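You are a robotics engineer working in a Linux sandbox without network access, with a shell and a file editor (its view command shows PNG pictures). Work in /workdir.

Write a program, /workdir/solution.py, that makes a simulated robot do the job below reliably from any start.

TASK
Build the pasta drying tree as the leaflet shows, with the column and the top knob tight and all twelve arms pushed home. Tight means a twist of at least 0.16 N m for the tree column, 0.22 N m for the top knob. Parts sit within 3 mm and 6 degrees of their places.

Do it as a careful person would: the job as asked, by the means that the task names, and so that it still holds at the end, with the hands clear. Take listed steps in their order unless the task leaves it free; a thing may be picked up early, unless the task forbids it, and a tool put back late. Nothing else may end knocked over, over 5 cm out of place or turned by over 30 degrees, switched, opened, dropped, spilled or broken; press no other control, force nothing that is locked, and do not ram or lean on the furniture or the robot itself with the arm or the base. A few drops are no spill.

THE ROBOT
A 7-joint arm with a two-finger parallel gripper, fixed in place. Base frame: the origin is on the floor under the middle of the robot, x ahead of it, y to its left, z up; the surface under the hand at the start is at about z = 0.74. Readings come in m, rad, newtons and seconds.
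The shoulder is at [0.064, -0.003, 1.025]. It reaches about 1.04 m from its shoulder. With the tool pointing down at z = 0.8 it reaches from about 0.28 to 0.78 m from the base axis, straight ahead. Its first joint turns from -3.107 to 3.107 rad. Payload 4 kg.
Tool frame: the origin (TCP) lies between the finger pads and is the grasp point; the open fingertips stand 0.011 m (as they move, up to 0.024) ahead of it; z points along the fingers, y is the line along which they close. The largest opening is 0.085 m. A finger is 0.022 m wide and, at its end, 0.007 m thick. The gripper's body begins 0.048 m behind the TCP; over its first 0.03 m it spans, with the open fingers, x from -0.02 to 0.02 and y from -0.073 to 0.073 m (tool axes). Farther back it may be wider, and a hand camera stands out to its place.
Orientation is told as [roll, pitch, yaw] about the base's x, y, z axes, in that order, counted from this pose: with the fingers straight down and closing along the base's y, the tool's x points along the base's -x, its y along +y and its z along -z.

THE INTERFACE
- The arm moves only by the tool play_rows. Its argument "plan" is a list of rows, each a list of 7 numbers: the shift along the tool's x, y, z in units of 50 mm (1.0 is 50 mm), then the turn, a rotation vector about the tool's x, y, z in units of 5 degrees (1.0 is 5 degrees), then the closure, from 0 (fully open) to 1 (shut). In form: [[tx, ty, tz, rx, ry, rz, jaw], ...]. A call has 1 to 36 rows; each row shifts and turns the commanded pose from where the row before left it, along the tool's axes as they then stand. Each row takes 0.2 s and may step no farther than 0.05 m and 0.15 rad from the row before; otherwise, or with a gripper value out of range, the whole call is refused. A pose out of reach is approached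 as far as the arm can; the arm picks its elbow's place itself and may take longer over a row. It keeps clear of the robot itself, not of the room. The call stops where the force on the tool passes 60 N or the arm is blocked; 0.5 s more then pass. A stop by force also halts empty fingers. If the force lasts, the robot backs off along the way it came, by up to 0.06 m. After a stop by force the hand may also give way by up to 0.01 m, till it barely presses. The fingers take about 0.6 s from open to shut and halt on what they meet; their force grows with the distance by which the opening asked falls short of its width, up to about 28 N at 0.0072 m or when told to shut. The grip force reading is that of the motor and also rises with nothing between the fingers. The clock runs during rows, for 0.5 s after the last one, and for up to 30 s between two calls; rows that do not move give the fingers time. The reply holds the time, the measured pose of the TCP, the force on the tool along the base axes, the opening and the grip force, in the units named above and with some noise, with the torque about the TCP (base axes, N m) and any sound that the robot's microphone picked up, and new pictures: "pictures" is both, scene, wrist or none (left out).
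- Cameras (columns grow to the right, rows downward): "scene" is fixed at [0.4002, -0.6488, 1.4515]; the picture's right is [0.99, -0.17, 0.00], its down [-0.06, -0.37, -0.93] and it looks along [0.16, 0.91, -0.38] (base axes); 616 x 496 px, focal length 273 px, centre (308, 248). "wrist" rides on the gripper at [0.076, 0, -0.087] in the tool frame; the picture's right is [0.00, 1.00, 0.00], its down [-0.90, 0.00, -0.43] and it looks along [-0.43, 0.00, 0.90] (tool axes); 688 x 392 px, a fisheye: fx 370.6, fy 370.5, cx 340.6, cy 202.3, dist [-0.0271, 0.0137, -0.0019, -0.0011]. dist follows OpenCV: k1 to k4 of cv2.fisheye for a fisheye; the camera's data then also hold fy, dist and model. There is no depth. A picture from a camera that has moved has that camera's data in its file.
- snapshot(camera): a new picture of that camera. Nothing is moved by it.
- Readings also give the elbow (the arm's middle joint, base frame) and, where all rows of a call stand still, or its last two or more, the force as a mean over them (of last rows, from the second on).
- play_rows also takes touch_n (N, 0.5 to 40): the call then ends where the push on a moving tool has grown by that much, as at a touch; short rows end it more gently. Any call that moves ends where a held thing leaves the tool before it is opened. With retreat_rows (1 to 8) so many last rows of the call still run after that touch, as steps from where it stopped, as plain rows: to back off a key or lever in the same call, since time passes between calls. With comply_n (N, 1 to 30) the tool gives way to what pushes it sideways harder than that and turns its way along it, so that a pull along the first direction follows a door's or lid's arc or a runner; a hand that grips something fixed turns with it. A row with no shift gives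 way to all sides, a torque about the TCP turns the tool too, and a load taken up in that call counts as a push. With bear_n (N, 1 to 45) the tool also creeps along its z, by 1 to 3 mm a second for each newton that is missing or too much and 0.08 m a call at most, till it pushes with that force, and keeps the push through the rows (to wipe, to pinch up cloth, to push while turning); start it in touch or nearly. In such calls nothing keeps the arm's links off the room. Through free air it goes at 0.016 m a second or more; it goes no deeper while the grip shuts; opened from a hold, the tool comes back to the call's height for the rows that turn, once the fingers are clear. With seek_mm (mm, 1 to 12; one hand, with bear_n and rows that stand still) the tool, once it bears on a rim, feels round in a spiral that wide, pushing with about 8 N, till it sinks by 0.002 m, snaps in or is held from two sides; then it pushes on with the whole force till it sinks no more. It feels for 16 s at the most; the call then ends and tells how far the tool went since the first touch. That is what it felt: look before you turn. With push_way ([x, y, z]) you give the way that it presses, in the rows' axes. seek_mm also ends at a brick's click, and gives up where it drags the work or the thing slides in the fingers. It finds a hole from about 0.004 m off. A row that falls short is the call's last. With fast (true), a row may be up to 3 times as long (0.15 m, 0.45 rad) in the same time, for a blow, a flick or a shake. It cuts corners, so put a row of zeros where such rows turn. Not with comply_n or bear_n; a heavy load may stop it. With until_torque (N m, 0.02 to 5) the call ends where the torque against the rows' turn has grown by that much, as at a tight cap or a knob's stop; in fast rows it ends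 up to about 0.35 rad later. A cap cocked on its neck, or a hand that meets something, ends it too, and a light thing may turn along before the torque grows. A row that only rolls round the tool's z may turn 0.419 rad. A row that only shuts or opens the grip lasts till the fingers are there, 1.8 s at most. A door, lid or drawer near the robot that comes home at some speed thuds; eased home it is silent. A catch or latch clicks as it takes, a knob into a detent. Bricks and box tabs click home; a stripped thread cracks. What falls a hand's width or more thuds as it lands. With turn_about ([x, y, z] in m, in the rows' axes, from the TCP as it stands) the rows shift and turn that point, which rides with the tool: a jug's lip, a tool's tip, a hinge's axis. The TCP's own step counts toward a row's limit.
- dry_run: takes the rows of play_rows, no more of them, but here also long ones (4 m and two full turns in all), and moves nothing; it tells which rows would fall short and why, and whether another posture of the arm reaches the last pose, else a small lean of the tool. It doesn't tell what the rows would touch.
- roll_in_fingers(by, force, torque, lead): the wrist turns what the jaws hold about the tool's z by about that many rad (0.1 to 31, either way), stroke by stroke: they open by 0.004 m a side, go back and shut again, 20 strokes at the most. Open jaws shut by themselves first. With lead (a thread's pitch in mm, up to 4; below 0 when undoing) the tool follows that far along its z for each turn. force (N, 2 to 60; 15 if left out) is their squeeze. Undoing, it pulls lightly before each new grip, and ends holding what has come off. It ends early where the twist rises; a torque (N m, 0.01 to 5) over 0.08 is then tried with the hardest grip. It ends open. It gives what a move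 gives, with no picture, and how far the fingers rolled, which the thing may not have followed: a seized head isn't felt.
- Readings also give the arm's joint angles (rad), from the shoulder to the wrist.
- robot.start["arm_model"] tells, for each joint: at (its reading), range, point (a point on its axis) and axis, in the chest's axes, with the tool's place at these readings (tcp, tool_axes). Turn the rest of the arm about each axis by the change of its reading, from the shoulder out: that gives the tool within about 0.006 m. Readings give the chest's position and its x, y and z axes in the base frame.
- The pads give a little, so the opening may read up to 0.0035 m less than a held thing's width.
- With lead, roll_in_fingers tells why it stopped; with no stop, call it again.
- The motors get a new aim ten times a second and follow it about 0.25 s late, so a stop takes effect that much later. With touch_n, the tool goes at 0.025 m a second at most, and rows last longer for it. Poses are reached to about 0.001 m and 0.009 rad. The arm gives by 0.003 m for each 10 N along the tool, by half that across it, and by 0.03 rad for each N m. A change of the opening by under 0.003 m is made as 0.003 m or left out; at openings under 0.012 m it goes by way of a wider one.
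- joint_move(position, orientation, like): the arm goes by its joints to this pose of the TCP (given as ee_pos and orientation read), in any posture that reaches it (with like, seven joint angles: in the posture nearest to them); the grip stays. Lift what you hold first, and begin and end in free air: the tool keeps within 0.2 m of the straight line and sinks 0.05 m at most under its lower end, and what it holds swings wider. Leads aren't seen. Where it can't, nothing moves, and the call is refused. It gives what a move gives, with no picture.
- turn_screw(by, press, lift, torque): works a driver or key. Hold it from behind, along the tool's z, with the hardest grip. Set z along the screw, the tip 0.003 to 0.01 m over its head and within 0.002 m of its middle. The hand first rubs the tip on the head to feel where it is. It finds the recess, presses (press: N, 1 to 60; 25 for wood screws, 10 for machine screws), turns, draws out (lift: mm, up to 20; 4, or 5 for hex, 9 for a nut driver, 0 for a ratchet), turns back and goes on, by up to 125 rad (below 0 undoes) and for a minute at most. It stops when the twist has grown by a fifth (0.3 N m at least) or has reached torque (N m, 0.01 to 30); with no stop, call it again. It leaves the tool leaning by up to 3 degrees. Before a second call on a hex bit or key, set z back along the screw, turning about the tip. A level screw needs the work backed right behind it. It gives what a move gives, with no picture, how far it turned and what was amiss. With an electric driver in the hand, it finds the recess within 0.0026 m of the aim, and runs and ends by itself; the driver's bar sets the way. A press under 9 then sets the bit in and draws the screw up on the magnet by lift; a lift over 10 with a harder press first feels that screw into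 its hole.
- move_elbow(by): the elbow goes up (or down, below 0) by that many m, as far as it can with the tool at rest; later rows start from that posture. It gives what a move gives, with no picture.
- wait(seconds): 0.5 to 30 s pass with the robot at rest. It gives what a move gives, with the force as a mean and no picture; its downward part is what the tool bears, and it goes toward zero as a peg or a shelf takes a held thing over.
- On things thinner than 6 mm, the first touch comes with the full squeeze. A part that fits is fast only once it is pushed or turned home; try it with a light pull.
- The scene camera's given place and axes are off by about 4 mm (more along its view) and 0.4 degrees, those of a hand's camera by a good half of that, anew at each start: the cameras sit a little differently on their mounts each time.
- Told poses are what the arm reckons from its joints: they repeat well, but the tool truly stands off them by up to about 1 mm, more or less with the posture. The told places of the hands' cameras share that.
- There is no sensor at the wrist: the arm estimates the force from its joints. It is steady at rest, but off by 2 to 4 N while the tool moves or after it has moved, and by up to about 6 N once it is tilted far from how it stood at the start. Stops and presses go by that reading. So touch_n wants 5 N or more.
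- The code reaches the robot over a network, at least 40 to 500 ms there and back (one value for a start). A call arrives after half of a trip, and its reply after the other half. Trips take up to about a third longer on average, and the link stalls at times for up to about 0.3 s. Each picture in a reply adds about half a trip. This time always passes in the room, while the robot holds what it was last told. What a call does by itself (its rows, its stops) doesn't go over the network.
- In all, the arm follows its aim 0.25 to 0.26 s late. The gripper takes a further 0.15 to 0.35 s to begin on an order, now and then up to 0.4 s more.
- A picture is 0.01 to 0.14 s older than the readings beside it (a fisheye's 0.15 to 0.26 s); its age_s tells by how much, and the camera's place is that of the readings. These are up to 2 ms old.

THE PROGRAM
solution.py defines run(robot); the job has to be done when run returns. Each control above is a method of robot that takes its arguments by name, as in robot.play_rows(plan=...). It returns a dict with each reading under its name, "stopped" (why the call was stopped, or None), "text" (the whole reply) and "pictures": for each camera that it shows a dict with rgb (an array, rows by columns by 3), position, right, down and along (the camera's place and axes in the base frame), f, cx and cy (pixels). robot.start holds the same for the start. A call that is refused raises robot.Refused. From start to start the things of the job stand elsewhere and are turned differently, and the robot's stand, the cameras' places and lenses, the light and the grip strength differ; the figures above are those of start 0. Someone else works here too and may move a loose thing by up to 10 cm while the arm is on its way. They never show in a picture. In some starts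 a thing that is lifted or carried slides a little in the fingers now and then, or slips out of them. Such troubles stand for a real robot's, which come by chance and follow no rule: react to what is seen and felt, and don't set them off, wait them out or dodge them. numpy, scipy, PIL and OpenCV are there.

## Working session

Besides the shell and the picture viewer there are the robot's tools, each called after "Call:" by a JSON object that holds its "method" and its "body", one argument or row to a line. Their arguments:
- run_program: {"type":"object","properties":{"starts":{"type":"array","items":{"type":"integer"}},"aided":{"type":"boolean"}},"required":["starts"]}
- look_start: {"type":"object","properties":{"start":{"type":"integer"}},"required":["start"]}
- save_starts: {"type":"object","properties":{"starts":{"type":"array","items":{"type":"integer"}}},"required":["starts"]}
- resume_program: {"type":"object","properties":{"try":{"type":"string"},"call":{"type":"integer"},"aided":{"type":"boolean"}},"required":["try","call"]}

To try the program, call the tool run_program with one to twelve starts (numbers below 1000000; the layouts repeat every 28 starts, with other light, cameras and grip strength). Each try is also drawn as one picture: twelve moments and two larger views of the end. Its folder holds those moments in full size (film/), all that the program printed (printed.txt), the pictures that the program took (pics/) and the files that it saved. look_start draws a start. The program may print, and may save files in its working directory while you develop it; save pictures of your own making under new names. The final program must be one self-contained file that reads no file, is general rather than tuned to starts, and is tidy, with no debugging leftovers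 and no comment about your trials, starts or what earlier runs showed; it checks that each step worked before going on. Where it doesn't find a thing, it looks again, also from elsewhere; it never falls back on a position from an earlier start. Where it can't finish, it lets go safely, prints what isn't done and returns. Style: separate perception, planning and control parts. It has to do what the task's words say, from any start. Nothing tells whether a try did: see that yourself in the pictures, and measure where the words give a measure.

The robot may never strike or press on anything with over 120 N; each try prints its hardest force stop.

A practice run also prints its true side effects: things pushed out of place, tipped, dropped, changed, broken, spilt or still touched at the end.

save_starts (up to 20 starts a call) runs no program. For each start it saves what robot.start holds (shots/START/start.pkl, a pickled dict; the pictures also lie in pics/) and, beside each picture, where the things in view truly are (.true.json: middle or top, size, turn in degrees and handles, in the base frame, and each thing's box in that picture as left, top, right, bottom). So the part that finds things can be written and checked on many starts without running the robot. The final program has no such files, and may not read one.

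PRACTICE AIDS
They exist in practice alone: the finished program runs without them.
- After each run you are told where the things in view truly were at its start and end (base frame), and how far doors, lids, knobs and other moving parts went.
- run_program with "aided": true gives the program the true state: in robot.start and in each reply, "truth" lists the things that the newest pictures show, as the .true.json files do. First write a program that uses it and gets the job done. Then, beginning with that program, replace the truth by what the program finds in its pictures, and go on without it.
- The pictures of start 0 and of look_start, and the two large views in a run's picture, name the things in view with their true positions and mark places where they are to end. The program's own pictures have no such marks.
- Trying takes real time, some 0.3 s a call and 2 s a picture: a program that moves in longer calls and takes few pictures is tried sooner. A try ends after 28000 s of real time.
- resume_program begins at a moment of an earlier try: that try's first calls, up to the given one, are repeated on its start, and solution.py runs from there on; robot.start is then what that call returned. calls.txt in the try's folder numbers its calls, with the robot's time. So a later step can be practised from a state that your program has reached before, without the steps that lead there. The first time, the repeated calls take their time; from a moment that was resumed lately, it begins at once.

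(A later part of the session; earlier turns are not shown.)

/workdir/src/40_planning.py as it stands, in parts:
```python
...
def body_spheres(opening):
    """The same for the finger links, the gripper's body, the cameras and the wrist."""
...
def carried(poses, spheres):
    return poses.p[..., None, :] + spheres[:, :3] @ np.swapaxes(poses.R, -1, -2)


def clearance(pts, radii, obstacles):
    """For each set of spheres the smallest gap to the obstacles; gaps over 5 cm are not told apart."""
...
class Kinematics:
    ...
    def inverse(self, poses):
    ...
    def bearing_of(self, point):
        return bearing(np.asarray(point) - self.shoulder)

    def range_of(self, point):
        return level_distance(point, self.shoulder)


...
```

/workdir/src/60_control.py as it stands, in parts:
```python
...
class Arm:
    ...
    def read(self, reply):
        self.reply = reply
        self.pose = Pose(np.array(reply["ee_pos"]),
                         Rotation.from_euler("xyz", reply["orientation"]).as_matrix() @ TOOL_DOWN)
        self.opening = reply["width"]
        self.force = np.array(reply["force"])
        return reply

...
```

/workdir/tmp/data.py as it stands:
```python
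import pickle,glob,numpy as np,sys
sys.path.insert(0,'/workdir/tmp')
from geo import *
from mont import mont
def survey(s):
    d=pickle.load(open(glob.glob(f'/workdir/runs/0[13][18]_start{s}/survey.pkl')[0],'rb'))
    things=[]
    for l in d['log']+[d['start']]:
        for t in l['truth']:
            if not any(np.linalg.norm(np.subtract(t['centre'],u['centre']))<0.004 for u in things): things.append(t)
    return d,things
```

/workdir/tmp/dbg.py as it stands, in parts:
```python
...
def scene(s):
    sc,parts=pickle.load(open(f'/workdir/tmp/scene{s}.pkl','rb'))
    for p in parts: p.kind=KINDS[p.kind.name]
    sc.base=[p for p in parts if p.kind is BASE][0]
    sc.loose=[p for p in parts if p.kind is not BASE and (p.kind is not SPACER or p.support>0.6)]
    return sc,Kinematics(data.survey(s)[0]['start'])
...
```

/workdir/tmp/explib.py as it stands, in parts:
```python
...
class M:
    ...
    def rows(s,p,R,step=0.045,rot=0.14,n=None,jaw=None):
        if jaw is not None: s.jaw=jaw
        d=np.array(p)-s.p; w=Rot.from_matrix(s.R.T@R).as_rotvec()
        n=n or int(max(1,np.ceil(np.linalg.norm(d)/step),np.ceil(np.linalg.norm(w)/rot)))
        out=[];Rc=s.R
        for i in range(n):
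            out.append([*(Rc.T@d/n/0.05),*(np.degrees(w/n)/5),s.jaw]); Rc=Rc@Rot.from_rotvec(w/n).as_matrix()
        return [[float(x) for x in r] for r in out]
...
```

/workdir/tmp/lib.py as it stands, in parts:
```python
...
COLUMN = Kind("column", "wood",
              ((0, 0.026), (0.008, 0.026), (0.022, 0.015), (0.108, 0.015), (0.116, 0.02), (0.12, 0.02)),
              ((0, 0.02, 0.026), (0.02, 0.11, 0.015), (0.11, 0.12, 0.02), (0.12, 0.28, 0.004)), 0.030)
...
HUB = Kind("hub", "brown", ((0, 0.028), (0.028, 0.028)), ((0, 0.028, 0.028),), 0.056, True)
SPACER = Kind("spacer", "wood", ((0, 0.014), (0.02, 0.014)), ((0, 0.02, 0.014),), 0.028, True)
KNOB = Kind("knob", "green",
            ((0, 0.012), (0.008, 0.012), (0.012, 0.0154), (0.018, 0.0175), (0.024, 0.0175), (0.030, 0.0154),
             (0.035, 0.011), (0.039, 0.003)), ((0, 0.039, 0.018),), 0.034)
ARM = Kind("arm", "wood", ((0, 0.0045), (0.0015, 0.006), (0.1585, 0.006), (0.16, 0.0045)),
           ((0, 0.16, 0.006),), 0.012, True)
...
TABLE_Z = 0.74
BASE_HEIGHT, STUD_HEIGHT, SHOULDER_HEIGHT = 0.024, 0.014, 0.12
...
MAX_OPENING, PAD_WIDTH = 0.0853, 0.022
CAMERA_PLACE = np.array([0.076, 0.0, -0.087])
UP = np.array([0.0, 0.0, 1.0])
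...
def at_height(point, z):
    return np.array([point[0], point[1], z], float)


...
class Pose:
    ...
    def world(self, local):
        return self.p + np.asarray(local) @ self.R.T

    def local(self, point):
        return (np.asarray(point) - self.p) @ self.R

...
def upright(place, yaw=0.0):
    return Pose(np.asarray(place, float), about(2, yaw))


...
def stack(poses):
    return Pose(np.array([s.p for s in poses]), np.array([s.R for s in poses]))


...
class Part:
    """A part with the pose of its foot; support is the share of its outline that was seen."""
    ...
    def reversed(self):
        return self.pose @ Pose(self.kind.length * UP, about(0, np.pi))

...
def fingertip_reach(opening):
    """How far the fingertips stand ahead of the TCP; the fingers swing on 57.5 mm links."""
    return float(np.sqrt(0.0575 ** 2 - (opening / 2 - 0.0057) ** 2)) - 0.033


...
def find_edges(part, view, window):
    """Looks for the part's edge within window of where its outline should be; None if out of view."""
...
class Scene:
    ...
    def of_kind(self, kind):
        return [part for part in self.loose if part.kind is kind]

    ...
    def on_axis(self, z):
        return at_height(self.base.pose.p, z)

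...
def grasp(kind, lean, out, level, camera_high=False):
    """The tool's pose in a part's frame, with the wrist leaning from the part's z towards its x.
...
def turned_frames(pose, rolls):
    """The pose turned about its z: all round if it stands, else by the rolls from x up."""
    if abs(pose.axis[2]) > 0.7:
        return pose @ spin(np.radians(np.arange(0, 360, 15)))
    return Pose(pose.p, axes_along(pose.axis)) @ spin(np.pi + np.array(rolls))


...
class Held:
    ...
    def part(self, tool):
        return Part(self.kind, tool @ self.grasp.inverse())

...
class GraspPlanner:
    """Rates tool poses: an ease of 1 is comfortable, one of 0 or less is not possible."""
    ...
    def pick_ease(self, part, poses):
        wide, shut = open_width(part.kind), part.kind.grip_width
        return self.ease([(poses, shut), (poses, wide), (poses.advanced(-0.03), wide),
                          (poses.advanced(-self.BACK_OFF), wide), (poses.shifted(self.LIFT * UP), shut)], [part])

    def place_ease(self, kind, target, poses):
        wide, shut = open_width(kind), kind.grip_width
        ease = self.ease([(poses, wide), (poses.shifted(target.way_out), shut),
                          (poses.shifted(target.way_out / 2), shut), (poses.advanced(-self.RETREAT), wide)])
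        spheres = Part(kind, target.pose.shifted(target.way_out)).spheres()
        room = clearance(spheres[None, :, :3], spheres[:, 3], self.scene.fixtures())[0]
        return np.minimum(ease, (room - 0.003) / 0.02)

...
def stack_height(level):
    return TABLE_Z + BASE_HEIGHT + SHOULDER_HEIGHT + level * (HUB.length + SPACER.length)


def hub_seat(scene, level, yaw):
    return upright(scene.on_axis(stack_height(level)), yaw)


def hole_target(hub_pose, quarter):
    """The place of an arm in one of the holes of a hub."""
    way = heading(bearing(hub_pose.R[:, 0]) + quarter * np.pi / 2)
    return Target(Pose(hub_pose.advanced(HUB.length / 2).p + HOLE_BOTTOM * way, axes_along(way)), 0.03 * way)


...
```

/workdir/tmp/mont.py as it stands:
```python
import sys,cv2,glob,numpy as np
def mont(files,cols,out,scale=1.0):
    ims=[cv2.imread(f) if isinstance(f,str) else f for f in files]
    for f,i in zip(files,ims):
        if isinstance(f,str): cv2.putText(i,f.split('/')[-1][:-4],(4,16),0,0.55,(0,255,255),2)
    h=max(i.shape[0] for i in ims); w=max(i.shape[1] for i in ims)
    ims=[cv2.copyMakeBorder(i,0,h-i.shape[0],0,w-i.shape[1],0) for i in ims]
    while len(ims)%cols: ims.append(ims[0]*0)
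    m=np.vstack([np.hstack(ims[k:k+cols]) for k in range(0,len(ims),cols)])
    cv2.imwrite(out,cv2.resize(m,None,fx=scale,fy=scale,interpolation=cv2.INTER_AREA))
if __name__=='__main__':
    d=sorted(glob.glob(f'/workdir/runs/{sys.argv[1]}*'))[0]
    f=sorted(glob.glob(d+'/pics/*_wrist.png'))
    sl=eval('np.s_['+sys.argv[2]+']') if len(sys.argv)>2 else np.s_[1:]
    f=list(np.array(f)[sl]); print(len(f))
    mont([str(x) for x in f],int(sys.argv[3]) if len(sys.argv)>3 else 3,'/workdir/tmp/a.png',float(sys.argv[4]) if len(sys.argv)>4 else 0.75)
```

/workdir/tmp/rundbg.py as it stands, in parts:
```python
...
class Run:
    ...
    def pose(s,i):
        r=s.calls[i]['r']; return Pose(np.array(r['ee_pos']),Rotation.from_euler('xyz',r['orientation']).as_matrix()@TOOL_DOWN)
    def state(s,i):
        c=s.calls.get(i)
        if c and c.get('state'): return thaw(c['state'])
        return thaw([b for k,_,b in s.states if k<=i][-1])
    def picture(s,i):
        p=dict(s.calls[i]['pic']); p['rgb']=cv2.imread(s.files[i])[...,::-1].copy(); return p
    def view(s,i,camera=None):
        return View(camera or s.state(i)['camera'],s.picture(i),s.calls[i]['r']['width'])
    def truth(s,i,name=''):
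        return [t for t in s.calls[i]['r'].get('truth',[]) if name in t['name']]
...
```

View /workdir/tmp/a.png

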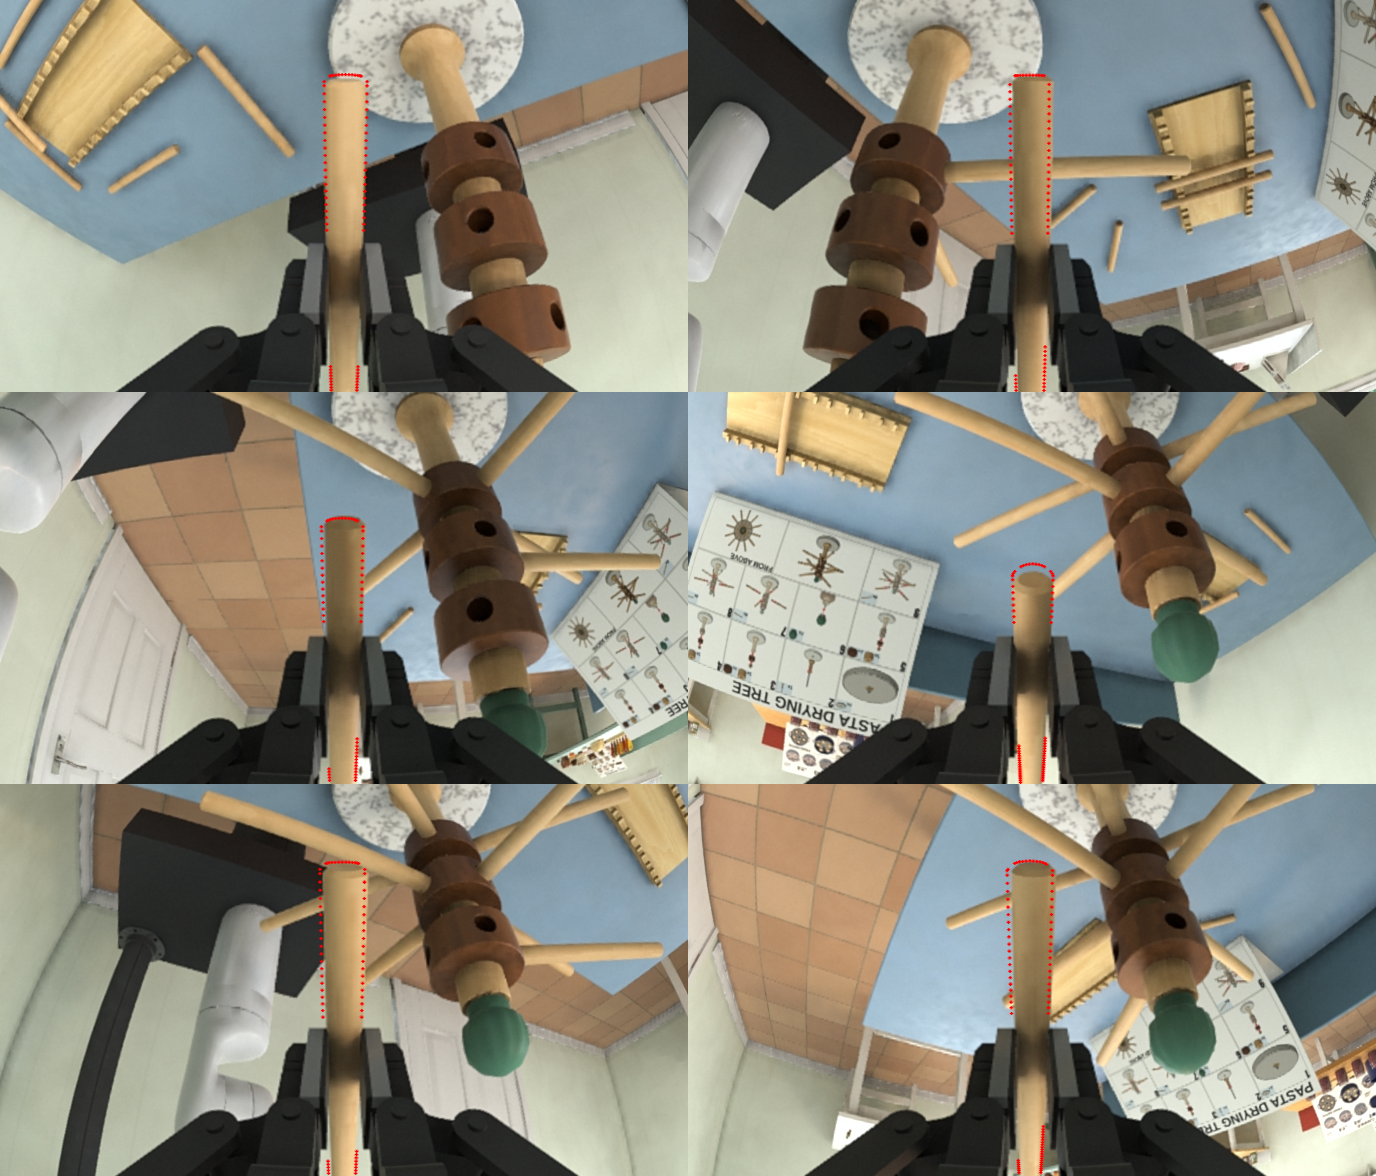

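```bash
cd /workdir && cat > tmp/t_w.py <<'EOF'
import sys; sys.path.insert(0,'/workdir/tmp')
from rundbg import *
r=Run('041_start2'); ims=[]
for i in (421,440,473,492,526,545,565,585,605,624,646,671,694):
    v=r.view(i); h=r.state(i)['held']; p=h.part(r.pose(i))
    v.maps['usable'][2:-2,300:390]=1
    e=find_edges(p,v,0.002); loc=p.pose.local(e.points); side=np.sign((e.outward@r.pose(i).R[:,1])); rim=np.abs(e.outward@p.pose.axis)>0.5
    lv=h.grasp.world(fingertip_reach(.012)*UP)[2]
    out=[]
    for a,b in ((0,.03),(.03,.055),(lv+.015,lv+.035),(lv+.035,.157)):
        m=(loc[:,2]>a)&(loc[:,2]<b)&~rim&(e.strength>.5)
        l,rr=[np.median((e.offset*e.pixel_size)[m&(side==s)])*1e3 if (m&(side==s)).any() else np.nan for s in (-1,1)]
        out.append(f'w{l+rr:5.1f} c{(rr-l)/2:5.1f}')
    m=rim&(loc[:,2]>.15)
    print(i,' | '.join(out),'end %.1f'%(np.median((e.offset*e.pixel_size)[m])*1e3))
    ims.append(cv2.resize(v.picture['rgb'][250:392,305:385,::-1],None,fx=2.5,fy=3,interpolation=cv2.INTER_CUBIC))
cv2.imwrite('tmp/a.png',np.vstack([np.hstack(ims[:6]),np.hstack(ims[7:13])]))
EOF
python3 tmp/t_w.py
```

```text
421 w -0.3 c -0.2 | w -0.2 c -0.2 | w  0.7 c -0.2 | w -0.1 c -0.1 end -1.2
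440 w -0.2 c -0.6 | w -0.2 c -0.5 | w  0.2 c -0.6 | w  0.2 c -0.6 end -1.8
473 w  0.3 c -1.4 | w  0.4 c -1.2 | w  0.1 c -0.3 | w  0.1 c -0.2 end -1.5
492 w  nan c  nan | w -0.3 c  0.8 | w  0.1 c  1.0 | w  0.1 c  1.0 end -0.5
526 w -1.8 c  0.7 | w -0.1 c  0.1 | w -0.5 c  0.4 | w -0.4 c  0.4 end -0.4
545 w  nan c  nan | w -0.4 c  0.0 | w  0.3 c -0.0 | w  0.2 c  0.1 end -0.2
565 w  nan c  nan | w -0.7 c  0.2 | w -0.5 c  0.7 | w -0.5 c  0.8 end 0.5
585 w -0.5 c -0.7 | w -0.3 c -0.7 | w  nan c  nan | w -0.1 c -0.4 end 0.4
605 w  0.6 c  0.1 | w  0.7 c -0.0 | w -0.3 c -0.1 | w -0.3 c -0.1 end -0.8
624 w  nan c  nan | w -0.0 c -0.4 | w  0.0 c -0.2 | w  nan c  nan end -1.9
646 w  nan c  nan | w -0.5 c -0.5 | w -0.0 c -0.4 | w  0.6 c -0.2 end -0.7
671 w  nan c  nan | w -1.9 c  0.5 | w -0.8 c  0.8 | w  0.3 c  0.7 end -0.3
694 w  0.4 c  0.4 | w  1.6 c -0.1 | w -0.4 c  0.9 | w -0.4 c  0.9 end -0.4
```

View /workdir/tmp/a.png

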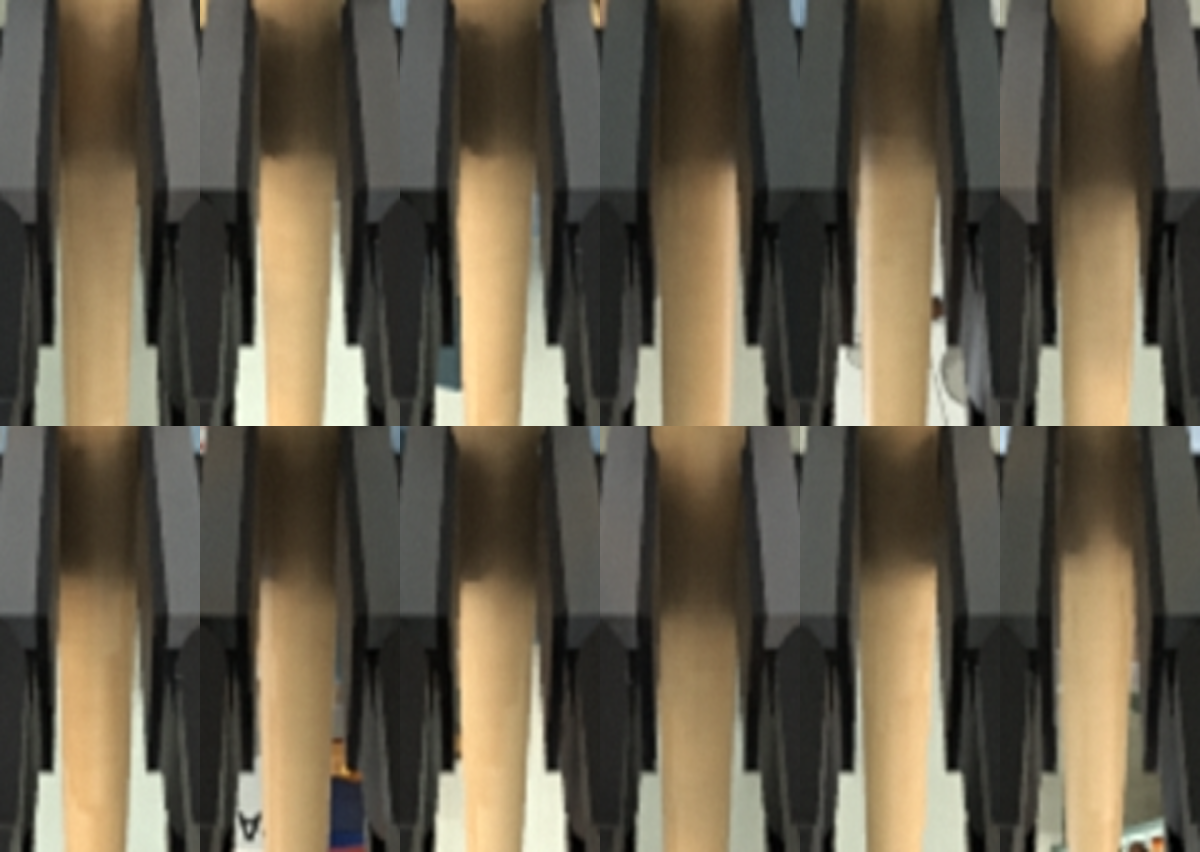

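```bash
cd /workdir && cat > tmp/t_vis.py <<'EOF'
import sys,time; sys.path.insert(0,'/workdir/tmp')
from dbg import *
combos=list(itertools.product(np.arange(-0.45,0.61,0.15),(0.055,0.065,0.08,0.095,0.11,0.125,0.145)))
G=stack([grasp(ARM,np.pi/2+t,PAD_WIDTH/2*abs(np.sin(t))-0.0045,l,True) for t,l in combos])
tip=G.inverse().p-CAMERA_PLACE
ang=np.degrees(np.arctan2(-tip[:,0],tip[:,2]))
oe=(G.inverse()@upright([0,0,.16])).p-CAMERA_PLACE; ang2=np.degrees(np.arctan2(-oe[:,0],oe[:,2]))
print([(round(t,2),l,round(a),round(b)) for (t,l),a,b in zip(combos,ang,ang2) if a<54.5])
body=body_spheres(.012); free=clearance(carried(G,body),body[:,3],[Part(ARM,upright(np.zeros(3)))])>0.002
vis=(ang<53.5)&free&np.array([t<0.35 for t,l in combos])
vis2=(ang<53.5)&free
for s in range(14):
    sc,kin=scene(s); ax=sc.base.pose.p
    sc.mounted=[Part(COLUMN,upright(at_height(ax,TABLE_Z+BASE_HEIGHT)))]
    for l in range(3): sc.mounted+=[Part(HUB,hub_seat(sc,l,0)),Part(SPACER,upright(sc.on_axis(stack_height(l)+HUB.length)))]
    sc.mounted+=[Part(KNOB,upright(sc.on_axis(stack_height(3))))]; sc.loose=sc.of_kind(ARM)
    gp=GraspPlanner(kin,sc); b=kin.bearing_of(ax); rows=[]
    for l in range(3):
        row=''
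        for a in np.radians(np.arange(0,360,15)):
            t=hole_target(hub_seat(sc,l,b+a),0)
            e=gp.place_ease(ARM,t,turned_frames(t.pose,gp.PLACE_ROLLS)[None]@G[:,None]).max(1)
            row+='#' if e[vis].max()>0.7 else '+' if e[vis].max()>0.2 else 't' if e[vis2].max()>0.2 else '.' if e[free].max()>0.2 else '!'
        rows.append(row)
    print(s,round(float(kin.range_of(ax)),2),round(kin.shoulder[2],2),*rows)
EOF
python3 tmp/t_vis.py; python3 - <<'EOF'
import sys; sys.path.insert(0,'/workdir/tmp')
from rundbg import *
r=Run('041_start2')
for i in (663,665,638,640):
    if i in r.pics: print(i,r.pose(i).axis,[t for t in r.truth(i) if 'drying' in t['name'] and t['centre'][2]<.8])
EOF
```

```text
[(np.float64(-0.45), 0.055, 43, -16), (np.float64(-0.45), 0.065, 44, -8), (np.float64(-0.45), 0.08, 45, 3), (np.float64(-0.45), 0.095, 47, 12), (np.float64(-0.45), 0.11, 48, 19), (np.float64(-0.45), 0.125, 49, 25), (np.float64(-0.45), 0.145, 50, 31), (np.float64(-0.3), 0.055, 46, -17), (np.float64(-0.3), 0.065, 47, -10), (np.float64(-0.3), 0.08, 49, 0), (np.float64(-0.3), 0.095, 50, 9), (np.float64(-0.3), 0.11, 52, 17), (np.float64(-0.3), 0.125, 53, 23), (np.float64(-0.15), 0.055, 48, -16), (np.float64(-0.15), 0.065, 50, -10), (np.float64(-0.15), 0.08, 52, -2), (np.float64(-0.15), 0.095, 54, 7), (np.float64(-0.0), 0.055, 51, -15), (np.float64(-0.0), 0.065, 53, -10), (np.float64(0.15), 0.055, 52, -13), (np.float64(0.3), 0.055, 54, -10)]
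0 0.48 1.02 ######################## ######################## ########################
1 0.51 1.02 ######################!# ######################## ########################
2 0.31 1.02 ######################## ######################## ########################
3 0.49 1.02 ######################## ######################## ########################
4 0.52 1.02 ######################## ######################## ########################
5 0.39 1.02 ######################## ######################## ########################
6 0.4 1.02 ######################## ######################## ########################
7 0.47 1.02 ######################## ######################## ########################
8 0.42 1.02 ######################## ######################## ########################
9 0.6 1.02 !#####################!! !#####################+! !######################+
10 0.49 1.02 ######################## ######################## ########################
11 0.52 1.02 ######################## ######################## ########################
12 0.37 1.02 ######################## ######################## ########################
13 0.44 1.02 ######################## ######################## ########################
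663 [ 0.002  -0.0001 -1.    ] [{'name': 'drying arm', 'centre': [0.386, 0.292, 0.746], 'size': [0.16, 0.012, 0.012], 'yaw': 87.0, 'tilt': 0, 'foot_top_z': [0.74, 0.752]}, {'name': 'drying arm', 'centre': [0.013, -0.229, 0.052], 'size': [0.16, 0.012, 0.012], 'yaw': 85.0, 'tilt': 45, 'foot_top_z': [0.043, 0.06]}]
665 [ 0.002  -0.0001 -1.    ] [{'name': 'drying arm', 'centre': [0.386, 0.292, 0.746], 'size': [0.16, 0.012, 0.012], 'yaw': 87.0, 'tilt': 0, 'foot_top_z': [0.74, 0.752]}, {'name': 'drying arm', 'centre': [0.013, -0.229, 0.052], 'size': [0.16, 0.012, 0.012], 'yaw': 85.0, 'tilt': 45, 'foot_top_z': [0.043, 0.06]}]
638 [-0.1425  0.0019 -0.9898] [{'name': 'drying arm', 'centre': [0.386, 0.292, 0.746], 'size': [0.16, 0.012, 0.012], 'yaw': 87.0, 'tilt': 0, 'foot_top_z': [0.74, 0.752]}, {'name': 'drying arm', 'centre': [0.589, 0.342, 0.759], 'size': [0.16, 0.012, 0.012], 'yaw': 180.0, 'tilt': 18, 'foot_top_z': [0.738, 0.779]}, {'name': 'drying arm', 'centre': [0.013, -0.229, 0.052], 'size': [0.16, 0.012, 0.012], 'yaw': 85.0, 'tilt': 45, 'foot_top_z': [0.043, 0.06]}]
640 [-0.1374  0.0078 -0.9905] [{'name': 'drying arm', 'centre': [0.386, 0.292, 0.746], 'size': [0.16, 0.012, 0.012], 'yaw': 87.0, 'tilt': 0, 'foot_top_z': [0.74, 0.752]}, {'name': 'drying arm', 'centre': [0.589, 0.342, 0.759], 'size': [0.16, 0.012, 0.012], 'yaw': 180.0, 'tilt': 18, 'foot_top_z': [0.738, 0.779]}, {'name': 'drying arm', 'centre': [0.013, -0.229, 0.052], 'size': [0.16, 0.012, 0.012], 'yaw': 85.0, 'tilt': 45, 'foot_top_z': [0.043, 0.06]}]
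```

```bash
cd /workdir && python3 - <<'EOF'
s=open('tmp/t_vis.py').read()
s=s.replace("np.arange(-0.45,0.61,0.15),(0.055,0.065,0.08,0.095,0.11,0.125,0.145)","(-0.6,-0.45,-0.3,-0.2,-0.1,0,.15,.3,.45),(0.065,0.072,0.08,0.095,0.11,0.125,0.145)")
s=s.replace("vis=(ang<53.5)&free&np.array([t<0.35 for t,l in combos])","vis=(ang<52.5)&free&np.array([abs(t)<0.25 and l>.07 for t,l in combos]); vis3=(ang<52.5)&free&np.array([abs(t)<0.35 and l>.07 for t,l in combos])")
s=s.replace("'#' if e[vis].max()>0.7 else '+' if e[vis].max()>0.2 else","'#' if e[vis].max()>0.7 else '+' if e[vis].max()>0.2 else '3' if e[vis3].max()>0.2 else")
s=s.replace("print([(round(t,2),l,round(a),round(b))","print([(t,l,round(a,1),round(b))").replace("zip(combos,ang,ang2)","zip(combos,ang.tolist(),ang2)")
s=s.replace("    print(s,round","    n=[sum(any((gp.pick_ease(p,turned_frames(end,gp.PICK_ROLLS)[None]@G[m][:,None])>0.2).any() for end in (p.pose,p.reversed())) for p in sc.loose) for m in (vis,vis3,vis2,free)]\n    print(n,len(sc.loose),s,round")
open('tmp/t_vis.py','w').write(s)
EOF
python3 tmp/t_vis.py
```

```text
[(-0.6, 0.065, 40.7, -3), (-0.6, 0.072, 41.2, 2), (-0.6, 0.08, 41.7, 8), (-0.6, 0.095, 42.7, 16), (-0.6, 0.11, 43.5, 22), (-0.6, 0.125, 44.2, 26), (-0.6, 0.145, 45.0, 31), (-0.45, 0.065, 43.8, -8), (-0.45, 0.072, 44.5, -3), (-0.45, 0.08, 45.3, 3), (-0.45, 0.095, 46.5, 12), (-0.45, 0.11, 47.6, 19), (-0.45, 0.125, 48.6, 25), (-0.45, 0.145, 49.7, 31), (-0.3, 0.065, 46.9, -10), (-0.3, 0.072, 47.8, -5), (-0.3, 0.08, 48.8, 0), (-0.3, 0.095, 50.4, 9), (-0.3, 0.11, 51.8, 17), (-0.3, 0.125, 53.1, 23), (-0.2, 0.065, 48.9, -10), (-0.2, 0.072, 50.0, -6), (-0.2, 0.08, 51.1, -1), (-0.2, 0.095, 52.9, 8), (-0.1, 0.065, 50.9, -10), (-0.1, 0.072, 52.1, -6), (-0.1, 0.08, 53.3, -2), (0, 0.065, 52.8, -10), (0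, 0.072, 54.1, -6)]
[10, 10, 11, 11] 12 0 0.48 1.02 ######################## ######################## ########################
[12, 12, 12, 12] 12 1 0.51 1.02 ######################!# ######################## +#######################
[12, 12, 12, 12] 12 2 0.31 1.02 ############+########### ######################## ########################
[10, 11, 12, 12] 12 3 0.49 1.02 ######################## ######################## +#######################
[11, 12, 12, 12] 12 4 0.52 1.02 ######################## ######################## t#######################
[11, 11, 11, 11] 12 5 0.39 1.02 ######################## ######################## ########################
[12, 12, 12, 12] 12 6 0.4 1.02 ######################## ######################## ########################
[11, 11, 12, 12] 12 7 0.47 1.02 ######################## ######################## ########################
[12, 12, 12, 12] 12 8 0.42 1.02 ######################## ######################## ########################
[11, 12, 12, 12] 12 9 0.6 1.02 !t####################!! !t####################+! !t#####################t
[10, 11, 11, 11] 12 10 0.49 1.02 ######################## ######################## +#######################
[10, 10, 12, 12] 12 11 0.52 1.02 ######################## ######################## t#######################
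[11, 12, 12, 12] 14 12 0.37 1.02 ######################## ######################## ########################
[8, 10, 11, 11] 12 13 0.44 1.02 ######################## ######################## ########################
```

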